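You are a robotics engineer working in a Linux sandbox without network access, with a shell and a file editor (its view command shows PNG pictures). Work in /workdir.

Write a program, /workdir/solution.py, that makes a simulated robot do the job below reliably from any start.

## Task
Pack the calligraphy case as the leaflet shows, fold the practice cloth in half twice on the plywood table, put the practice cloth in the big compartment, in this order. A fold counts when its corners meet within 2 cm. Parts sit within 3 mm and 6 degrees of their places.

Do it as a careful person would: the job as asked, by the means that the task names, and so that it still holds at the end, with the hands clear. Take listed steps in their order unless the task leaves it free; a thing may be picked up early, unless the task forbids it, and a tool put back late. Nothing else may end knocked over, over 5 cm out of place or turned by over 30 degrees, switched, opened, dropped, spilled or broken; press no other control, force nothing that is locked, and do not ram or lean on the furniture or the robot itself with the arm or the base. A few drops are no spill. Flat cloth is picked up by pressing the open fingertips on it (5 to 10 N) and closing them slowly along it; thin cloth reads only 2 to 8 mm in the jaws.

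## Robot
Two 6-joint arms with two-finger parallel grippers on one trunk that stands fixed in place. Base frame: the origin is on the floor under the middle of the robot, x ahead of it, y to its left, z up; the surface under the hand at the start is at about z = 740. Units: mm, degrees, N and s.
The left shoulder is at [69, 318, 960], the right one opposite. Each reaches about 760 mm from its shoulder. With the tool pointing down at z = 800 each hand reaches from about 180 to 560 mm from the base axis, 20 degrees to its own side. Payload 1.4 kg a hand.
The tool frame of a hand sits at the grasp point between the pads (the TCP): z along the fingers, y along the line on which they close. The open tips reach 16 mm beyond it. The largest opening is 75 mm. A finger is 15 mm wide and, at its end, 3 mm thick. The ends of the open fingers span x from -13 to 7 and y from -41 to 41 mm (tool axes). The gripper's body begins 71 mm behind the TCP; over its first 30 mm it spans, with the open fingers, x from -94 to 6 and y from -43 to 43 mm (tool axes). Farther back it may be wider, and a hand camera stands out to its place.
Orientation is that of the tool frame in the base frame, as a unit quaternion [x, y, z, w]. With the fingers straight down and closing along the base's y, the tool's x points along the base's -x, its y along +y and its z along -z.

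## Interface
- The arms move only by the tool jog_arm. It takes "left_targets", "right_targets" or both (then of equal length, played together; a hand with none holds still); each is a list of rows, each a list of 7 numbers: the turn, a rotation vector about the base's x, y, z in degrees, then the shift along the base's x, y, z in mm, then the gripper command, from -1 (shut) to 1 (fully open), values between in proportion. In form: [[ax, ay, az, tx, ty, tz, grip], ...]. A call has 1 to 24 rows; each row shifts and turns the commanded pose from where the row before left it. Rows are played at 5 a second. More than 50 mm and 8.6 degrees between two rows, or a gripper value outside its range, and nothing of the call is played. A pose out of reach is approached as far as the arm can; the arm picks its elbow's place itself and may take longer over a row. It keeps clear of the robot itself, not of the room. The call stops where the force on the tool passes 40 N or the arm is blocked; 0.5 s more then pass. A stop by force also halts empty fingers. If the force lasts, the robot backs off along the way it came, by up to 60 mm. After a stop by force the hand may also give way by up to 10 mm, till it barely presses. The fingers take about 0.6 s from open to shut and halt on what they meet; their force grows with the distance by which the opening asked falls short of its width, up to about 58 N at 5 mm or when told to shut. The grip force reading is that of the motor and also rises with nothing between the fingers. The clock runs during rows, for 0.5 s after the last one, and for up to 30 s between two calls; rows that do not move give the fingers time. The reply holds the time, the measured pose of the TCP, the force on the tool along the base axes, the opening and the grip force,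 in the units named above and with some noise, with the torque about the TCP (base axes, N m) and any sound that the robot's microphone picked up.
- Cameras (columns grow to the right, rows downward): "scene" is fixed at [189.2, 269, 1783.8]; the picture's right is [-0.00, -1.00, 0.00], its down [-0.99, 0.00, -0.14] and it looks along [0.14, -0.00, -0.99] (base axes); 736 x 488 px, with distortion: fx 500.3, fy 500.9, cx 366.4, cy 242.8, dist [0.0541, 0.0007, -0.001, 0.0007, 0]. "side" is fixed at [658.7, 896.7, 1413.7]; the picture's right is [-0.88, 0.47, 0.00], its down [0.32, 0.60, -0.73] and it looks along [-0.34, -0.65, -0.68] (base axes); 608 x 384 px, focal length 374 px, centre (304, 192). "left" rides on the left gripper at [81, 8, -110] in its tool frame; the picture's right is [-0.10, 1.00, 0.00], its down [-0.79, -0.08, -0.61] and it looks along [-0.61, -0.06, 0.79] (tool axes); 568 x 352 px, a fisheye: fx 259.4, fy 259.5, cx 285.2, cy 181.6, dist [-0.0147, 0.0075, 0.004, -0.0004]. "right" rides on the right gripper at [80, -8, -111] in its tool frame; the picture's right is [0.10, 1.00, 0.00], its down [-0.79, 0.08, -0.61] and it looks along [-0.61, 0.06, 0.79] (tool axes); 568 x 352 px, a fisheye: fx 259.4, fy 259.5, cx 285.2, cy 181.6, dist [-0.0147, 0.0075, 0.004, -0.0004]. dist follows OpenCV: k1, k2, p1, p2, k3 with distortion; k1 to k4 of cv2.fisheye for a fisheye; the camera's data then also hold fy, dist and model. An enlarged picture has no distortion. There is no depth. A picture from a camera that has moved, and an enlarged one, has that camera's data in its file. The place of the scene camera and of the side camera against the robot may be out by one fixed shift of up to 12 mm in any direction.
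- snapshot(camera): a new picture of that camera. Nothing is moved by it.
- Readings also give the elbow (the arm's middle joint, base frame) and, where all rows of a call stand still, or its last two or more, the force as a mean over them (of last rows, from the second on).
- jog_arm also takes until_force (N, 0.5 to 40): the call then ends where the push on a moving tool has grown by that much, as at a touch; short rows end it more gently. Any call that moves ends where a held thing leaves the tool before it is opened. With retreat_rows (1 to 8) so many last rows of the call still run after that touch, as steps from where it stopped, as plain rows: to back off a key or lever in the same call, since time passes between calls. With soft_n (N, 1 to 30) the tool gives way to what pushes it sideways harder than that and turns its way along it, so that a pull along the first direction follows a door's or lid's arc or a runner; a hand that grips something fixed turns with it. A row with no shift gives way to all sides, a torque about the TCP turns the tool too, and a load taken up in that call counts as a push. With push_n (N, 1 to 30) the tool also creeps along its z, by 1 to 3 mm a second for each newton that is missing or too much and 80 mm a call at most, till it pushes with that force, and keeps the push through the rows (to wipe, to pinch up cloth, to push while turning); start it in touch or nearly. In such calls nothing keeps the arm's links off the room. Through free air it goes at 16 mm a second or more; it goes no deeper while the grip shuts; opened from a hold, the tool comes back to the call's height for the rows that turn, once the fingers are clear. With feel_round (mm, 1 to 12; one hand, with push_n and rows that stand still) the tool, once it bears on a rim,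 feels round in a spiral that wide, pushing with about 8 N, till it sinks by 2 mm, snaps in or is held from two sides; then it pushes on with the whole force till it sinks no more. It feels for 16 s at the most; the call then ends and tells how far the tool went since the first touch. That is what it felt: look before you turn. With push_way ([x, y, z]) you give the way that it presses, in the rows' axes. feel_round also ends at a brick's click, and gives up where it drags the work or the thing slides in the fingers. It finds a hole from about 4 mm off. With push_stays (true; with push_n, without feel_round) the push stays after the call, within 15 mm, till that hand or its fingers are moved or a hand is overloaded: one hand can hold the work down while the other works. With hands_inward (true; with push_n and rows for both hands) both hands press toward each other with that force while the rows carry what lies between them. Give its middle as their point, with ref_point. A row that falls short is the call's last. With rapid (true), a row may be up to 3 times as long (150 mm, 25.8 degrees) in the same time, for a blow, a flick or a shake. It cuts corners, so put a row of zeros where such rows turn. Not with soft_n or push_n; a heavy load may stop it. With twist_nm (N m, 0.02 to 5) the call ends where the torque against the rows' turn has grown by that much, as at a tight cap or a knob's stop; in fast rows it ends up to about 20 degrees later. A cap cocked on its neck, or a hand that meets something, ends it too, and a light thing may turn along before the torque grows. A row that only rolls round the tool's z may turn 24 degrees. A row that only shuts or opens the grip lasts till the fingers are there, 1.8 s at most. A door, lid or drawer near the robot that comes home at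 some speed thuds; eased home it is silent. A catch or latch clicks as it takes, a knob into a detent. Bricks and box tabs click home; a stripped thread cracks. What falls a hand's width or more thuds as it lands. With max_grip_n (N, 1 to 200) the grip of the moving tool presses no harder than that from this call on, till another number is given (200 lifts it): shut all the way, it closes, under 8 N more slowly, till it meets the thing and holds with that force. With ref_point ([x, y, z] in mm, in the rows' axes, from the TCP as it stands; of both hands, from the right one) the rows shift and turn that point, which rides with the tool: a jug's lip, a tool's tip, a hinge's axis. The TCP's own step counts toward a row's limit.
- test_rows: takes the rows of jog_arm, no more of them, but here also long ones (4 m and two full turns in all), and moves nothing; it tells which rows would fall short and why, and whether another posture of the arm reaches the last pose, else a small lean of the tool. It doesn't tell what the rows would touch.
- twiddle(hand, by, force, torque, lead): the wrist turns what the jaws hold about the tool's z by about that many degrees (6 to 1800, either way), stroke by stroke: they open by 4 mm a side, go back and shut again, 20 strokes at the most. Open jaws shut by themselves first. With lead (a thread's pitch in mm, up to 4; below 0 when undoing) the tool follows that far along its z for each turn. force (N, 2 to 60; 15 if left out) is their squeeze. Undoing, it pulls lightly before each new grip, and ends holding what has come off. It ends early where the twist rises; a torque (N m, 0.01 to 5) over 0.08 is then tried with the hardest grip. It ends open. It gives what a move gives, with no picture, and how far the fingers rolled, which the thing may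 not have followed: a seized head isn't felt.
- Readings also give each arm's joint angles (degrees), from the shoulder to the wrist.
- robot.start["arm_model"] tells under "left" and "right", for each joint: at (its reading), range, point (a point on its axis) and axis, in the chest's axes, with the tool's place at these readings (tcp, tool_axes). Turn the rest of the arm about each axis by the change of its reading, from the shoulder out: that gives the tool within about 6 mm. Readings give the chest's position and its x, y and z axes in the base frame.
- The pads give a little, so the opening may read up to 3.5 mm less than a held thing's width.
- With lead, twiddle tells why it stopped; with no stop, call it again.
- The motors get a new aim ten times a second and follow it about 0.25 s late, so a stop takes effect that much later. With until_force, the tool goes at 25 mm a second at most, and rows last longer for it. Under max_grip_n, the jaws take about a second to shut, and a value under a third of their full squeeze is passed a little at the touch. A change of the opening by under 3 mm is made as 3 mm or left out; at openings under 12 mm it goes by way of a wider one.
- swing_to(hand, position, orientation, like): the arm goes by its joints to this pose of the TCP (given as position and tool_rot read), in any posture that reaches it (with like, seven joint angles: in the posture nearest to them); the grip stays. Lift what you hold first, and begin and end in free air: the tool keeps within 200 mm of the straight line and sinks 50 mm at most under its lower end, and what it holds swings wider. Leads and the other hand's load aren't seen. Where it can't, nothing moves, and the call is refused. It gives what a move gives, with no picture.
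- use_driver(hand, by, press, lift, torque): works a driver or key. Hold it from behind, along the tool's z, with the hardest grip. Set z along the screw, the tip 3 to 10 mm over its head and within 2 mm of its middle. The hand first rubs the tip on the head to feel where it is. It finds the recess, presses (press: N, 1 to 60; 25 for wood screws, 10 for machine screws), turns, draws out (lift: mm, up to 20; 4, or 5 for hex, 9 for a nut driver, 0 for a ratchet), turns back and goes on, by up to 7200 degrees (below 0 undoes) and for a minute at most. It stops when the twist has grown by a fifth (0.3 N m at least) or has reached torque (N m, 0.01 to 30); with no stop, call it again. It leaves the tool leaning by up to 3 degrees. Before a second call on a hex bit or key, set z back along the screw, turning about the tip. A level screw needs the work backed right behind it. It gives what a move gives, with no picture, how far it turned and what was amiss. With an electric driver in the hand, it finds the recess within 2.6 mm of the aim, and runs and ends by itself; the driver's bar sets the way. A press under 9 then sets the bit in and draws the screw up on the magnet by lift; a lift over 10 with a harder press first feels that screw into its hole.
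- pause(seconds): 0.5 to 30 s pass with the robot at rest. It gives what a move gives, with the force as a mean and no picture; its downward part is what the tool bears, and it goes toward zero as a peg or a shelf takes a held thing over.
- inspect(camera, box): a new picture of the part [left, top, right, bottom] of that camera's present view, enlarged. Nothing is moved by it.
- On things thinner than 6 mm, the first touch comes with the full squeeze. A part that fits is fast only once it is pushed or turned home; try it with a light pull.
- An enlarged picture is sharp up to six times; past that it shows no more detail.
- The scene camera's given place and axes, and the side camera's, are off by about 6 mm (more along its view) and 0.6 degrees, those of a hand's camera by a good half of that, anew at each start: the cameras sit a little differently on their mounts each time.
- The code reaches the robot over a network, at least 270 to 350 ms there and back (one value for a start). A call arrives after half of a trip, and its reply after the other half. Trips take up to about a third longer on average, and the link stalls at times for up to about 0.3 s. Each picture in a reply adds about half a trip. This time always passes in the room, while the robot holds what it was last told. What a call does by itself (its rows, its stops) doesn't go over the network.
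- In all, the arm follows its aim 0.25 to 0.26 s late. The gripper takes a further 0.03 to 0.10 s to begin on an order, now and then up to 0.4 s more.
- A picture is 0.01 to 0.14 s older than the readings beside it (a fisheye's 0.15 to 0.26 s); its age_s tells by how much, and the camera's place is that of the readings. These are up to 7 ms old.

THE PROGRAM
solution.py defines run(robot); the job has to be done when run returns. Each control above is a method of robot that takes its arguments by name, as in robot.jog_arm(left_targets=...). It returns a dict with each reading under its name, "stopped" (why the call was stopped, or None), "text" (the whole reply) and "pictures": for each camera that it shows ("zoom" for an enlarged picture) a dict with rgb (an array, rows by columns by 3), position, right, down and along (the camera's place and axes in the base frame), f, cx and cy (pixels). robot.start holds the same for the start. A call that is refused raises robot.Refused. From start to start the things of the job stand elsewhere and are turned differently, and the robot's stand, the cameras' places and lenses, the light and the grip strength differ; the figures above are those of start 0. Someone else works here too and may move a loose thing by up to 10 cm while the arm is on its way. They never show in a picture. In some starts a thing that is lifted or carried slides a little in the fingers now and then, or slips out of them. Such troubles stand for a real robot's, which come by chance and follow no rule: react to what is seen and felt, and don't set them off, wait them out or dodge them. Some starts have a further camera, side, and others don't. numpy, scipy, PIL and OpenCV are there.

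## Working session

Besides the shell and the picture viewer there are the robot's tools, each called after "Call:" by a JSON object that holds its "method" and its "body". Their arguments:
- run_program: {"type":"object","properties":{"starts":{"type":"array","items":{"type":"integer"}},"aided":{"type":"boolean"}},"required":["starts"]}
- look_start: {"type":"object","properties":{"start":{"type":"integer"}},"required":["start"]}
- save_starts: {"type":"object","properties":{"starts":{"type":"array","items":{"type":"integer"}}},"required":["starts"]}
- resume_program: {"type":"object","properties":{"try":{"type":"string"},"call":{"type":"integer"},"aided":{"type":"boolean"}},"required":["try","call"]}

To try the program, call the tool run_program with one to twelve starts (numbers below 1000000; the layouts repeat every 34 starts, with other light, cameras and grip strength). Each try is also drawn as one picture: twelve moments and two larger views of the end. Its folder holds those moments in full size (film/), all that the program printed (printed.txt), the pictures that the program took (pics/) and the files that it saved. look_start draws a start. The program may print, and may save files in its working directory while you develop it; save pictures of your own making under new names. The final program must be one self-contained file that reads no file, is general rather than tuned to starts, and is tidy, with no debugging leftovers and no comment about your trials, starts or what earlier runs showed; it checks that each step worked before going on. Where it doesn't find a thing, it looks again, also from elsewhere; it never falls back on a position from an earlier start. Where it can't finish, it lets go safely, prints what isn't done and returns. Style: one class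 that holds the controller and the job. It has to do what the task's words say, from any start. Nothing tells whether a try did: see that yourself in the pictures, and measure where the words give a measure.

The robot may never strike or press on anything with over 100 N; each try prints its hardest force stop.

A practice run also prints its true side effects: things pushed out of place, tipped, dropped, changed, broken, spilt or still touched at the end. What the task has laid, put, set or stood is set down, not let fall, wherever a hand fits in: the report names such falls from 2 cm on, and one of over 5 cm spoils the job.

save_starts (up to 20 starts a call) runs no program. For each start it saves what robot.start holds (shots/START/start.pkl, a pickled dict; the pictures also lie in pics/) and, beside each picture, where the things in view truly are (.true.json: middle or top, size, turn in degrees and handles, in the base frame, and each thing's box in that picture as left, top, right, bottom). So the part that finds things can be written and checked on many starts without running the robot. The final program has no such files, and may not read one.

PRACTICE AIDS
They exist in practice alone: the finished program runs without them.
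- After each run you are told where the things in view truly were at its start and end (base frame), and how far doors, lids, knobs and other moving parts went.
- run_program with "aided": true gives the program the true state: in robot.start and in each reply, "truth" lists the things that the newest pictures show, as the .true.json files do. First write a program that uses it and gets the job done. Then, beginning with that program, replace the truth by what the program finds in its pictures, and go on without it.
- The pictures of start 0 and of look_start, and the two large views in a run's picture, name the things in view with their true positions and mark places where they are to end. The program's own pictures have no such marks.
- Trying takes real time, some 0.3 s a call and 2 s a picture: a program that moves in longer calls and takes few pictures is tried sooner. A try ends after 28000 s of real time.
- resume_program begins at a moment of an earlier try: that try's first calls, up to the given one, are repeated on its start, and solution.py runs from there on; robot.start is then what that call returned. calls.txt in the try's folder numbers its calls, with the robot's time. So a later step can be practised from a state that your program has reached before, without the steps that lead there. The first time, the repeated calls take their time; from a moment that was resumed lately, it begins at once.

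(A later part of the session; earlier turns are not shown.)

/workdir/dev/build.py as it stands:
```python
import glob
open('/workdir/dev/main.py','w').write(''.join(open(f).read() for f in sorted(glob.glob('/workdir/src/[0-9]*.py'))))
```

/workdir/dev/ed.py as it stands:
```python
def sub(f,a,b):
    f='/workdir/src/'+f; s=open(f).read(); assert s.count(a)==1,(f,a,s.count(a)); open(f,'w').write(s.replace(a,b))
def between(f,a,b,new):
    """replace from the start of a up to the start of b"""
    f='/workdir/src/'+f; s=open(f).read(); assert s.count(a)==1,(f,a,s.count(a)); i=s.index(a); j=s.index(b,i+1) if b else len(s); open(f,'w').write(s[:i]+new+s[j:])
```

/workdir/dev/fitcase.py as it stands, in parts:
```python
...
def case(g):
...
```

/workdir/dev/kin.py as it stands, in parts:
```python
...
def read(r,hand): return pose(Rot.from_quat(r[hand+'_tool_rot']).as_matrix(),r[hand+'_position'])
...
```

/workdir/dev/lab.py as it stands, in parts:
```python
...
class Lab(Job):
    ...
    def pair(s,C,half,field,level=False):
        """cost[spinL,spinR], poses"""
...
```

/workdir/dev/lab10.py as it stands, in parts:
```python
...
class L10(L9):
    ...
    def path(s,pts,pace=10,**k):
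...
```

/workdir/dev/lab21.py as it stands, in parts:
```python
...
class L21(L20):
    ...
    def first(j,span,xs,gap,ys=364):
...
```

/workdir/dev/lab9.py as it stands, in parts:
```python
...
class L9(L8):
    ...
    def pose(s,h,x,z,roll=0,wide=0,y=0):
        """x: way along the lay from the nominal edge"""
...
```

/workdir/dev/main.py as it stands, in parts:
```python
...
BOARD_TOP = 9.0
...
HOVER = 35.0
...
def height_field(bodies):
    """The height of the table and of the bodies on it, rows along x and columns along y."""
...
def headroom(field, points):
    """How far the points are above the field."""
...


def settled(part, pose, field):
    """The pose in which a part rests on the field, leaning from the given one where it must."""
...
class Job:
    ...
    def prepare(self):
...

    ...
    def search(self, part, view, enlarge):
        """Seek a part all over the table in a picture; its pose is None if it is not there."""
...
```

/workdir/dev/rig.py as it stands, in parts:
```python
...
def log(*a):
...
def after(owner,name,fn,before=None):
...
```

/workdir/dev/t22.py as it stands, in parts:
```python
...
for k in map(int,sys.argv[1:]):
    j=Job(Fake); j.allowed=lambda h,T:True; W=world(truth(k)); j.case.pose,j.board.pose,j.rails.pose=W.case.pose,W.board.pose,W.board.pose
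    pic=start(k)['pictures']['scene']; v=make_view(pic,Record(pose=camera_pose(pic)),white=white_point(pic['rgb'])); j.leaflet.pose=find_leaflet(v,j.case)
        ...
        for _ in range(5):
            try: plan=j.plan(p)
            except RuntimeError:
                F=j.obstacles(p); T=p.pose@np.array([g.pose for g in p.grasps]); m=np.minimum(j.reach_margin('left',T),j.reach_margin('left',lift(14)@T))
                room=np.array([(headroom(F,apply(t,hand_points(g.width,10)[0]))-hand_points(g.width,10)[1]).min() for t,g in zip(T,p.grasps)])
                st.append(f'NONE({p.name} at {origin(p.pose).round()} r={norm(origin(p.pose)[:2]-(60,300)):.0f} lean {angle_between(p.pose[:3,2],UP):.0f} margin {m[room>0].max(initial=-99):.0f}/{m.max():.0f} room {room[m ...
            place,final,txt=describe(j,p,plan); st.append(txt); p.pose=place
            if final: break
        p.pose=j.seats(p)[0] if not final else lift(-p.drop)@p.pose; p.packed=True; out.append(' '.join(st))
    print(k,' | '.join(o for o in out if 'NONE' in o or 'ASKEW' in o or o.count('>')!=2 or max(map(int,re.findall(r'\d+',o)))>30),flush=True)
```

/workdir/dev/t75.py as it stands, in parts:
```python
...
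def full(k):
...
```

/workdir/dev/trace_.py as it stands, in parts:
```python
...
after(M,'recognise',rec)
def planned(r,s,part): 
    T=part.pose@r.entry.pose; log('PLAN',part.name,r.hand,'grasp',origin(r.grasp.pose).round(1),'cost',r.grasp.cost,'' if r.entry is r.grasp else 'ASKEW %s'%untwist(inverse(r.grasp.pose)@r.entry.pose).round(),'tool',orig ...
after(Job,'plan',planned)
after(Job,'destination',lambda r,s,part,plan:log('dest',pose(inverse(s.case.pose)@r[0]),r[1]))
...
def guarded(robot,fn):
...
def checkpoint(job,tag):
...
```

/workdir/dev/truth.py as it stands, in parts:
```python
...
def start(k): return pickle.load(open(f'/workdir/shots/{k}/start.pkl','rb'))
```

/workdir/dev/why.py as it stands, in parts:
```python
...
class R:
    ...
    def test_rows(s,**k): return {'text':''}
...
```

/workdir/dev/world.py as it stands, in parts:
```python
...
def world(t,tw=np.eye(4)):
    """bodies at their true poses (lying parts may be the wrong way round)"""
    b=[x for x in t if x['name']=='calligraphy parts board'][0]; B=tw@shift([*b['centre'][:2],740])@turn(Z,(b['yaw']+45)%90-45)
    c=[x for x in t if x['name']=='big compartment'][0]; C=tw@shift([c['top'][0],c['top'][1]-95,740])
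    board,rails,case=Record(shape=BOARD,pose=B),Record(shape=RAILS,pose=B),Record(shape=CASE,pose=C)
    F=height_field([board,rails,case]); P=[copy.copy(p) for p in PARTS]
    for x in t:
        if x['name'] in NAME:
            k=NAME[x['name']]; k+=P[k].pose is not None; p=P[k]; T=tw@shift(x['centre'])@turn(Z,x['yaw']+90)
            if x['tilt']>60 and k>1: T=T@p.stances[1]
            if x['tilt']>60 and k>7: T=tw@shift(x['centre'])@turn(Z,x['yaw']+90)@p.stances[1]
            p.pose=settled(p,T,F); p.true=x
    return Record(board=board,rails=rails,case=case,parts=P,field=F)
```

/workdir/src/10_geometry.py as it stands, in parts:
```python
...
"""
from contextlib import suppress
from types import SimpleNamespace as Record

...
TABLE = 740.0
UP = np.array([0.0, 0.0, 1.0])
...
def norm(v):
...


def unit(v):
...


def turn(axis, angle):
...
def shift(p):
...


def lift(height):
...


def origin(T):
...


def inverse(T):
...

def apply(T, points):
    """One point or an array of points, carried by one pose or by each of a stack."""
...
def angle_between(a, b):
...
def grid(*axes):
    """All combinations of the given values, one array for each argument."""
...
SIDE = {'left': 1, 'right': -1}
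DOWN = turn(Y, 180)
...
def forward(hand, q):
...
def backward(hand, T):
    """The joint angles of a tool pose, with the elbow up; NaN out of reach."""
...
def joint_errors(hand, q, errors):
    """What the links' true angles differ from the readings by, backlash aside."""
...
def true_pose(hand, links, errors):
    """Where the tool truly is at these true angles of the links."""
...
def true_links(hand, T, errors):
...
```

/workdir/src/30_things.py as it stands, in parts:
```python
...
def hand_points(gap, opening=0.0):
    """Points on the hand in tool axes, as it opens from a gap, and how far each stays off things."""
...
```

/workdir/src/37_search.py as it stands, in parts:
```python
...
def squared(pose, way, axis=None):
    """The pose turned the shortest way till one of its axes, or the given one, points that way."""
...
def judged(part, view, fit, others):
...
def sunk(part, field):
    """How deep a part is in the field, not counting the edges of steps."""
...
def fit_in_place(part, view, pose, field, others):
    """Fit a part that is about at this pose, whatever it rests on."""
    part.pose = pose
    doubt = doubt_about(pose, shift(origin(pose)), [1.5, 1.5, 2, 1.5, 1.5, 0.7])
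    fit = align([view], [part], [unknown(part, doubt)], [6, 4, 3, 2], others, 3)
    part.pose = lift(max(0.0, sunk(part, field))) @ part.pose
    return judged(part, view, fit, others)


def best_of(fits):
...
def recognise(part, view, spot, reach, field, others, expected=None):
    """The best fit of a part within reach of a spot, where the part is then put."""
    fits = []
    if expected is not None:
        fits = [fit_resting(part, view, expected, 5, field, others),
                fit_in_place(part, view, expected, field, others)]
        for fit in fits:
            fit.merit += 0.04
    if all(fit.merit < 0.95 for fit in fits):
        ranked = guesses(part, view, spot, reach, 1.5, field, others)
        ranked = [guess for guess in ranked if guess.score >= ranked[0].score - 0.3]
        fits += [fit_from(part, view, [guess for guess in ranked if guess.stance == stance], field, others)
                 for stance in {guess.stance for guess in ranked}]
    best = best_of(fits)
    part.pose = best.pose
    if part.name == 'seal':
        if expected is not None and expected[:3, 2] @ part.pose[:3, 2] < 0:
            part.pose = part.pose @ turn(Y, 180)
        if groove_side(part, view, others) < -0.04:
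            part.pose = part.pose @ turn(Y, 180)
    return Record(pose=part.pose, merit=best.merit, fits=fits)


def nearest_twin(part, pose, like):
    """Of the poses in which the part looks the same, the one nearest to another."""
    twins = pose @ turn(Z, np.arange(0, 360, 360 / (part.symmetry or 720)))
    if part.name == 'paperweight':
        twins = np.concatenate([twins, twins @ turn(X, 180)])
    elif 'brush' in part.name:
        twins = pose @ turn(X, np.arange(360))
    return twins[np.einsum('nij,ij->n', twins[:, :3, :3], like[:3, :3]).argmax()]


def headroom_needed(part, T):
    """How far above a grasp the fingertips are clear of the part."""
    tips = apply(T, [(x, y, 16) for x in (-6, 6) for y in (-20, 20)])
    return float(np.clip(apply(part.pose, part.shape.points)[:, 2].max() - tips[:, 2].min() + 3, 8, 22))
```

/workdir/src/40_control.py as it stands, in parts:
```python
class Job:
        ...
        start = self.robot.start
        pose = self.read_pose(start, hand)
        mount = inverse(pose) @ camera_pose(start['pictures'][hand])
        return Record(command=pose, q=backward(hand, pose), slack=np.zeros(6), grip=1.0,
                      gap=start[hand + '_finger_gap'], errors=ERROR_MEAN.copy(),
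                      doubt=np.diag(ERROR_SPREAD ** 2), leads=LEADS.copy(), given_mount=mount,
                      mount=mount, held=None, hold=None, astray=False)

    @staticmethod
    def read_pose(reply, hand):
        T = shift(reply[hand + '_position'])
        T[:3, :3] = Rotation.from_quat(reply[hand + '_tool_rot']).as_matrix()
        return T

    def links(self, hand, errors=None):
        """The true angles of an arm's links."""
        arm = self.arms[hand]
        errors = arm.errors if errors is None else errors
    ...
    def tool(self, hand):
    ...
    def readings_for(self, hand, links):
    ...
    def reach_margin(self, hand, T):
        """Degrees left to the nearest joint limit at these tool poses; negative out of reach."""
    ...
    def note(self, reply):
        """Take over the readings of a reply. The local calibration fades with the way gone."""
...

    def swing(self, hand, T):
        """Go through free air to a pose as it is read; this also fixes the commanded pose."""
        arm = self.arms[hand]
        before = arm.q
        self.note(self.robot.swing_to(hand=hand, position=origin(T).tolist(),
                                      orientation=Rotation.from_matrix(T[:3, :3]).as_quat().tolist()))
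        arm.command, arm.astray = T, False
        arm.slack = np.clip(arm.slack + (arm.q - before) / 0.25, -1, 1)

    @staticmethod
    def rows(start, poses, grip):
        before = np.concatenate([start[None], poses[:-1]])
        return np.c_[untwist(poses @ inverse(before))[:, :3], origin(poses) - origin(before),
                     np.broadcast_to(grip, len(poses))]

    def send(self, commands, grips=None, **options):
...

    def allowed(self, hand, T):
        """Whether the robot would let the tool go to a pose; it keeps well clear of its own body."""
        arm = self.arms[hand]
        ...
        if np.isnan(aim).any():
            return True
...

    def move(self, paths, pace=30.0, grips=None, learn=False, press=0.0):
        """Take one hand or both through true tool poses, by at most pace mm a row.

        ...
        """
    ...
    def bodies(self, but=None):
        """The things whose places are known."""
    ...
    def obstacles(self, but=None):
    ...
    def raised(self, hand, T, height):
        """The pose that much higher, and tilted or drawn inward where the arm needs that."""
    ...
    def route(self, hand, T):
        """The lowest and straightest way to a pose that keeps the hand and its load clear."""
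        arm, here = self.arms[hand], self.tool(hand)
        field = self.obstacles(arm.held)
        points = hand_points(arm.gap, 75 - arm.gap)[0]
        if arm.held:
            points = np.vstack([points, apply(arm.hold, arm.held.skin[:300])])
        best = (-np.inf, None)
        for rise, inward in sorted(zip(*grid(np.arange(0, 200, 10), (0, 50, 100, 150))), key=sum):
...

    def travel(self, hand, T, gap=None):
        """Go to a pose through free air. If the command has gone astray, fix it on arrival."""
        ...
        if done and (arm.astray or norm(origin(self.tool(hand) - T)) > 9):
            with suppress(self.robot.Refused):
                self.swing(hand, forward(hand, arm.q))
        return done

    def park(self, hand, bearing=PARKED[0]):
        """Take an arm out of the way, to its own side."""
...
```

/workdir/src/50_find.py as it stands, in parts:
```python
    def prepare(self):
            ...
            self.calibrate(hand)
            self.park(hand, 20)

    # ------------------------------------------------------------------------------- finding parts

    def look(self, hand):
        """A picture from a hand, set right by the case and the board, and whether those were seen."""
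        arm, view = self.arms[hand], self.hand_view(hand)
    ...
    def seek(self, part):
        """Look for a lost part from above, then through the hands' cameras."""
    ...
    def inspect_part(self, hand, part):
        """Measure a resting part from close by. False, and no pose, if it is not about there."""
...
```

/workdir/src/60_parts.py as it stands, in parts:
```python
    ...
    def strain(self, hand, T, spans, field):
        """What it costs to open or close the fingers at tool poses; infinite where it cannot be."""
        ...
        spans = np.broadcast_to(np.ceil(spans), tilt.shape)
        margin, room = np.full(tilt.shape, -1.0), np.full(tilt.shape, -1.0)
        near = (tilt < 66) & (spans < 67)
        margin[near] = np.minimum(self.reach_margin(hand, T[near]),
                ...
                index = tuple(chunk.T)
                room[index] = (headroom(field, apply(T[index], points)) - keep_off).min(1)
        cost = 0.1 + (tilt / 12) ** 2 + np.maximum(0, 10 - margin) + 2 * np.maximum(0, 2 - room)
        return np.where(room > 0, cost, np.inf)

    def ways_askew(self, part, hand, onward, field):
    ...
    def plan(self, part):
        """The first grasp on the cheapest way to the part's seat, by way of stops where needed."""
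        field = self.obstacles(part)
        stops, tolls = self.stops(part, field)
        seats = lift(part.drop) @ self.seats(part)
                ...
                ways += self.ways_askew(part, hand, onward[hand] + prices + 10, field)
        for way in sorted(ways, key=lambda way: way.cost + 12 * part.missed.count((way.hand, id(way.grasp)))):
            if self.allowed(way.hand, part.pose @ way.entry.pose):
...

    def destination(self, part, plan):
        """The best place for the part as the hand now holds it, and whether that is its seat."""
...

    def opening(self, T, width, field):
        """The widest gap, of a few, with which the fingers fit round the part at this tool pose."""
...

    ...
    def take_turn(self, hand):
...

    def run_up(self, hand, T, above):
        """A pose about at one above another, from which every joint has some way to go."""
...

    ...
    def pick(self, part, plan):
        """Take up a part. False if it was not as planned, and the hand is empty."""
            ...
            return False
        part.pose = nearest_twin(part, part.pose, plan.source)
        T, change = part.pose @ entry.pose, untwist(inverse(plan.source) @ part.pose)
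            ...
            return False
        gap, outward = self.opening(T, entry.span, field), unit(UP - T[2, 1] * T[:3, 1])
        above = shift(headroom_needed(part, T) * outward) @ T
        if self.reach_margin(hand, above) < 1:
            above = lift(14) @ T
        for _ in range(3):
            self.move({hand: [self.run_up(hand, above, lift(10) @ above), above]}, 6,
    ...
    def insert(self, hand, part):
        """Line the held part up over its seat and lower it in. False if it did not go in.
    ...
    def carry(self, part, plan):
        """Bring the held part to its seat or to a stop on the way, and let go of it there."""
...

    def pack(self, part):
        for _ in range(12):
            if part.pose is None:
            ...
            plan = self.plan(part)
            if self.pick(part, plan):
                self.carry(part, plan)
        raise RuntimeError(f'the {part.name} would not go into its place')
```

```bash
cd /workdir && cat > /tmp/e5.py <<'EOF'
import sys; sys.path.insert(0,'/workdir/dev')
from ed import *
# twins
between('37_search.py','def nearest_twin(','def headroom_needed(','''def twins(part):
    """The poses in which the part looks as it does now."""
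    if 'brush' in part.name:
        return part.pose @ turn(X, np.arange(360))
    poses = part.pose @ turn(Z, np.arange(0, 360, 360 / (part.symmetry or 720)))
    return np.concatenate([poses, poses @ turn(X, 180)]) if part.name == 'paperweight' else poses


def nearest_twin(part, like):
    poses = twins(part)
    return poses[np.einsum('nij,ij->n', poses[:, :3, :3], like[:3, :3]).argmax()]


def in_stance(part):
    """The twin of the part's pose that is nearest to one of its stances."""
    poses = twins(part)
    return poses[(poses[:, 2] @ np.array(part.stances)[:, 2].T)[:, :].max(1).argmax()]


'''.replace("(poses[:, 2] @ np.array(part.stances)[:, 2].T)[:, :].max(1)","(poses[:, 2, :3] @ np.array(part.stances)[:, 2, :3].T).max(1).round(6)"))
sub('37_search.py',"""    part.pose = lift(max(0.0, sunk(part, field))) @ part.pose
    return judged(part, view, fit, others)
""","""    return judged(part, view, fit, others)
""")
sub('37_search.py',"""    best = best_of(fits)
    part.pose = best.pose
""","""    best = best_of(fits)
    part.pose = best.pose
    part.pose = lift(max(0.0, sunk(part, field))) @ part.pose
""")
sub('60_parts.py',"part.pose = nearest_twin(part, part.pose, plan.source)","part.pose = nearest_twin(part, plan.source)")
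# swing fallback
between('40_control.py','    def swing(self','    @staticmethod\n    def rows(','''    def swing(self, hand, T):
        """Go through free air to a pose as it is read; this also fixes the commanded pose."""
        arm = self.arms[hand]
        before = arm.q
        try:
            self.note(self.robot.swing_to(hand=hand, position=origin(T).tolist(),
                                          orientation=Rotation.from_matrix(T[:3, :3]).as_quat().tolist()))
            arm.command, arm.astray = T, False
            arm.slack = np.clip(arm.slack + (arm.q - before) / 0.25, -1, 1)
        except self.robot.Refused:
            q = backward(hand, T)
            self.move({hand: true_pose(hand, q + joint_errors(hand, q, arm.errors), arm.errors)})
            arm.astray = True

''')
sub('40_control.py',"""            with suppress(self.robot.Refused):
                self.swing(hand, forward(hand, arm.q))
""","""            self.swing(hand, forward(hand, arm.q))
""")
sub('40_control.py','''        """The lowest and straightest way to a pose that keeps the hand and its load clear."""
        arm, here = self.arms[hand], self.tool(hand)
        field = self.obstacles(arm.held)
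''','''        """The lowest and straightest way to a pose that keeps the hand and its load clear.

        A long way also clears the tallest part, wherever someone may have put that.
        """
        arm, here = self.arms[hand], self.tool(hand)
        field = np.maximum(self.obstacles(arm.held), TABLE + 68 * (norm(origin(T - here)[:2]) > 60))
''')
# planning
sub('60_parts.py',"""        margin, room = np.full(tilt.shape, -1.0), np.full(tilt.shape, -1.0)
""","""        margin, room, cramped = np.full((3, *tilt.shape), -1.0)
""")
sub('60_parts.py',"""                room[index] = (headroom(field, apply(T[index], points)) - keep_off).min(1)
        cost = 0.1 + (tilt / 12) ** 2 + np.maximum(0, 10 - margin) + 2 * np.maximum(0, 2 - room)
        return np.where(room > 0, cost, np.inf)
""","""                placed = apply(T[index], points)
                room[index] = (headroom(field, placed) - keep_off).min(1)
                cramped[index] = np.maximum(0, 195 - placed[..., 0].min(1))
        cost = 0.1 + (tilt / 12) ** 2 + np.maximum(0, 10 - margin) + 2 * np.maximum(0, 2 - room)
        return np.where(room > 0, cost + cramped / 2, np.inf)
""")
sub('60_parts.py','''        """The first grasp on the cheapest way to the part's seat, by way of stops where needed."""
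        field = self.obstacles(part)
''','''        """The first grasp on the cheapest way to the part's seat, by way of stops; None without one."""
        part.pose, field = in_stance(part), self.obstacles(part)
''')
between('60_parts.py',"        for way in sorted(ways, key=lambda way: way.cost + 12","    def destination(",'''        for way in sorted(ways, key=lambda way: way.cost + 12 * part.missed.count((way.hand, id(way.grasp))))[:25]:
            T = part.pose @ way.entry.pose
            if self.allowed(way.hand, T, approach(way.hand, part, T)):
                return Record(**vars(way), source=part.pose, to_go=to_go, stops=len(stops),
                              places=inverse(self.case.pose) @ poses[:-1])
        return None

'''.replace("approach(way.hand, part, T)","self.approach(way.hand, part, T)"))
between('40_control.py',"    def allowed(self","    def move(self",'''    def allowed(self, hand, *poses):
        """Whether the robot would let the tool go to these poses; it keeps well clear of its own body."""
        arm = self.arms[hand]
        aims = self.readings_for(hand, true_links(hand, shift((-5, 0, 0)) @ poses[::-1], arm.errors))
        if np.isnan(aims).any():
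            return True
        poses = forward(hand, np.vstack([np.linspace(backward(hand, arm.command), aims[0], 7)[1:], aims[1:]]))
        reply = self.robot.test_rows(**{hand + '_targets': self.rows(arm.command, poses, arm.grip).tolist()})
        return "robot's body" not in reply['text']

''')
sub('60_parts.py',"""        gap, outward = self.opening(T, entry.span, field), unit(UP - T[2, 1] * T[:3, 1])
        above = shift(headroom_needed(part, T) * outward) @ T
        if self.reach_margin(hand, above) < 1:
            above = lift(14) @ T
""","""        gap, above = self.opening(T, entry.span, field), self.approach(hand, part, T)
""")
sub('60_parts.py',"""    def run_up(self""",'''    def approach(self, hand, part, T):
        """The pose above a grasp from which the fingers go down round the part."""
        above = shift(headroom_needed(part, T) * unit(UP - T[2, 1] * T[:3, 1])) @ T
        return above if self.reach_margin(hand, above) > 1 else lift(14) @ T

    def run_up(self''')
sub('60_parts.py',"""    def opening(self""",'''    def drags(self, part):
        """Shifts along the table that would bring a part to a freer place, the best first."""
        others = [body for body in self.bodies(part) if body is not self.board]
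        field, in_the_way = self.obstacles(part), height_field([*others, self.leaflet, self.trunk])
        feet = apply(part.pose, part.skin) * (1, 1, 0)
        steps = np.minimum(-headroom(field, feet).min(), TABLE + BOARD_TOP) + 1
        holds, spans = (np.array([getattr(grasp, key) for grasp in part.grasps]) for key in ('pose', 'span'))
        found = []
        for length, bearing in zip(*grid((45, 70, 95), range(0, 360, 20))):
            step = apply(turn(Z, bearing), (length, 0, 0))
            swept = feet + np.linspace(0.2, 1, 9)[:, None, None] * step
            if -headroom(in_the_way, swept).min() < TABLE + 1 and -headroom(field, swept).min() < steps + 60:
                goal = settled(part, shift(step) @ squared(part.pose, UP), field)
                cost = min(self.strain(hand, goal @ holds, spans + 6, field).min() for hand in SIDE)
                found.append((min(cost, 99) + length / 30 + norm(origin(goal - self.board.pose)) / 15, step))
        return [step for _, step in sorted(found, key=lambda pair: pair[0])]

    def plan_rake(self, part):
        """A hand and the tool poses with which its shut fingertips drag the part to a freer place."""
        field, (points, keep_off) = self.obstacles(part), hand_points(0)
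        level = squared(part.pose, UP)
        top = origin(part.pose) + (apply(level, part.shape.points)[:, 2].max() - level[2, 3]) * UP
        bearing, tilt, spin = grid(range(0, 360, 20), range(0, 56, 6), range(0, 360, 30))
        tools = turn(Z, bearing) @ turn(Y, -tilt) @ turn(Z, spin) @ DOWN @ lift(-16)
        for step in self.drags(part)[:12]:
            ways, options = shift(top + np.outer((0, 0.5, 1), step))[:, None] @ tools, []
            room = (headroom(field, apply(ways, points)) - keep_off).min((0, 2))
            for hand in SIDE:
                margin = np.minimum(self.reach_margin(hand, ways).min(0), self.reach_margin(hand, lift(15) @ ways[0]))
                cost = (tilt / 12) ** 2 + np.maximum(0, 8 - margin) + np.maximum(0, 8 - room)
                cost += np.maximum(0, 195 - apply(ways[0], points)[..., 0].min(1)) / 2
                options += [(cost[k], hand, ways[:, k]) for k in np.flatnonzero((margin > 2) & (room > 2))]
            for _, hand, way in sorted(options, key=lambda option: option[0])[:30:3]:
                if self.allowed(hand, *way[::-1]):
                    return hand, way
        raise RuntimeError(f'no hand can reach the {part.name} where it lies')

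    def opening(self''')
sub('60_parts.py',"""    def pack(self, part):
        for _ in range(12):""",'''    def rake(self, part):
        """Press the shut fingertips on a part that is hard to take, and drag it to a freer place."""
        hand, way = self.plan_rake(part)
        self.take_turn(hand)
        self.travel(hand, self.raised(hand, way[0], HOVER), 0)
        before = origin(part.pose)
        self.inspect_part(hand, part)
        if part.pose is None or norm(origin(part.pose) - before) > 10:
            return
        way = shift(origin(part.pose) - before) @ way
        self.move({hand: [lift(15) @ way[0], lift(8) @ way[0]]}, 8)
        self.move({hand: way[0]}, 3, press=7)
        self.move({hand: way[1:]}, 8, press=7)
        self.move({hand: [self.raised(hand, self.tool(hand), height) for height in (18, HOVER + 15)]}, 8)
        part.pose, part.missed = shift(origin(way[-1] - way[0])) @ part.pose, []
        self.inspect_part(hand, part)

    def pack(self, part):
        for _ in range(16):''')
sub('60_parts.py',"""            if self.pick(part, plan):
                self.carry(part, plan)
""","""            if plan is None or len(part.missed) > 2:
                self.rake(part)
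            elif self.pick(part, plan):
                part.missed = []
                self.carry(part, plan)
""")
sub('50_find.py',"""            self.park(hand, 20)

""","""            self.park(hand, 20)
        for part in self.parts:
            if part.pose is None:
                self.seek(part)

""")
sub('10_geometry.py',"from contextlib import suppress\n","")
EOF
python /tmp/e5.py && python dev/build.py && cd dev && python - <<'EOF'
s=open('world.py').read()
s=s.replace("if x['tilt']>60 and k>1: T=T@p.stances[1]","if x['tilt']>60 and k>1: T=T@p.stances[-1]").replace("p.pose=settled(p,T,F);","p.pose=T; tw_=twins(p); T=tw_[np.random.randint(len(tw_))] if k>1 else T; p.pose=settled(p,T,F);")
open('world.py','w').write(s)
s=open('t22.py').read()
s=s.replace("j.allowed=lambda h,T:True","j.allowed=lambda h,*T:True")
a=s.index("            try: plan=j.plan(p)"); b=s.index("            place,final,txt=describe")
s=s[:a]+"""            plan=j.plan(p)
            if plan is None:
                final=False
                try: h,w=j.plan_rake(p)
                except RuntimeError: st.append('NONE '+p.name); break
                st.append(f'RAKE({p.name} {h} {origin(w[-1]-w[0]).round()} tilt {angle_between(w[0][:3,2],-UP):.0f})'); p.pose=settled(p,shift(origin(w[-1]-w[0]))@squared(p.pose,UP),j.obstacles(p)); continue
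"""+s[b:]
s=s.replace("if 'NONE' in o or","if 'NONE' in o or 'RAKE' in o or").replace("st.append(txt)","st.append(txt+f'[{plan.cost:.0f}]')").replace("max(map(int,re.findall(r'\\d+',o)))>30","max(map(int,re.findall(r'(?<![\\[\\d])\\d+',o)))>30")
open('t22.py','w').write(s)
EOF
(time python t22.py 0 16 3 33 20 21 > /tmp/a.txt & python t22.py 8 26 31 15 2 12 > /tmp/b.txt; wait; sort -n /tmp/a.txt /tmp/b.txt)
```

```text
0 l38>52C[160] r45>45C[64] r0>0[10]
2 ASKEW(paperweight [16, 0, 10, 0, 3, -1] span 23)l10>8C[66] r0>0[10]
3 ASKEW(paperweight [0, 0, 0, -1, 0, -8] span 16)l15>15C[61] r0>0[10] | ASKEW(ink stone [-8, 0, -1, -1, -1, 5] span 55)l8>7C[69] r0>0[10]
8 l0>0C[211] l38>52C[151] l45>45C[64] r0>0[10] | ASKEW(ink stone [-8, 0, 0, 0, -1, 4] span 55)l7>0C[68] r0>0[10]
12 ASKEW(paperweight [-16, 0, 0, 0, -4, -4] span 19)l16>0C[62] r0>0[10]
15 ASKEW(seal [-32, 4, -10, -5, -6, -2] span 33)l47>45C[118] r0>0[0]
16 RAKE(paste pot left [-89. -32.   0.] tilt 42) l23>23C[56] r15>15[18] | l8>8B[110] l45>45C[54] r0>0[0]
20 ASKEW(ink stone [10, 2, -7, -2, -1, 4] span 63)l17>15C[69] r0>0[10]
21 ASKEW(stone cover [-25, -3, -6, 5, -5, 5] span 62)l38>38C[110] r0>0[21]
26 RAKE(stone cover left [-89. -32.   0.] tilt 18) l0>0C[46] r0>0[21] | l37>53C[55] r0>0[0]
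31 ASKEW(paste pot [12, -2, 3, 3, 3, 4] span 48)l40>53C[87] r0>0[10] | ASKEW(stone cover [-12, -1, 5, 3, -2, -4] span 57)l31>30C[79] r0>0[21] | ASKEW(ink bottle [12, 1, 3, -2, 3, -2] span 35)l38>38B[148] l37>53C[55] r0>0[0]
33 l32>45C[57] r0>0[10] | l45>45C[74] r0>0[0]
real	0m48.133s
user	0m46.780s
sys	0m0.843s
```

```bash
cd /workdir && cat > /tmp/e6.py <<'EOF'
import sys; sys.path.insert(0,'/workdir/dev')
from ed import *
between('60_parts.py',"        others = [body for body in self.bodies(part) if body is not self.board]","        holds, spans = (np.array([getattr(grasp, key) for grasp in part.grasps]) for key in ('pose', 'span'))",'''        field, ground = self.obstacles(part), height_field([*self.bodies(part), self.leaflet, self.trunk])
        feet = apply(part.pose, part.skin) * (1, 1, 0)
        feet[:, 2] = 1 + min(-headroom(ground, feet).min(), TABLE + BOARD_TOP)
''')
sub('60_parts.py',"""            swept = feet + np.linspace(0.2, 1, 9)[:, None, None] * step
            if -headroom(in_the_way, swept).min() < TABLE + 1 and -headroom(field, swept).min() < steps + 60:
""","""            if headroom(ground, feet + np.linspace(0.2, 1, 9)[:, None, None] * step).min() > 0:
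""")
EOF
python /tmp/e6.py && python dev/build.py && cd dev && python - <<'EOF'
s=open('trace_.py').read()
s=s.replace("def planned(r,s,part): \n","def planned(r,s,part): \n    if r is None: return log('PLAN none',part.name)\n")
s=s.replace("'cost',r.grasp.cost,","'cost',r.grasp.cost,round(r.cost),")
s+="after(Job,'plan_rake',lambda r,s,part:log('RAKE',part.name,r[0],origin(r[1][0]).round(),origin(r[1][-1]).round(),'tilt',round(angle_between(r[1][0][:3,2],-UP))))\n"
open('trace_.py','w').write(s)
EOF
python t22.py 16 26; cat > ../solution.py <<'EOF'
import sys; sys.path.insert(0,'/workdir/dev')
from trace_ import *
import re
WHAT={16:(4,8),26:(5,7,9),3:(2,3,5),0:(2,3),8:(2,3,5),33:(4,8),31:(4,9),13:(0,9),15:(8,),21:(5,7)}
def work(job):
    job.prepare(); checkpoint(job,'p0')
    for k in WHAT[int(re.search(r'start(\d+)',os.getcwd()).group(1))%34]:
        job.pack(job.parts[k]); checkpoint(job,f'after{k}')
def run(robot): guarded(robot,work)
EOF
```

```text
16 RAKE(paste pot left [-89. -32.   0.] tilt 42) l30>30C[56] r15>15[18] | l8>8B[110] l45>45C[54] r0>0[0]
26 RAKE(stone cover left [-89. -32.   0.] tilt 18) l0>0C[46] r0>0[21] | l37>53C[55] r0>0[0]
```

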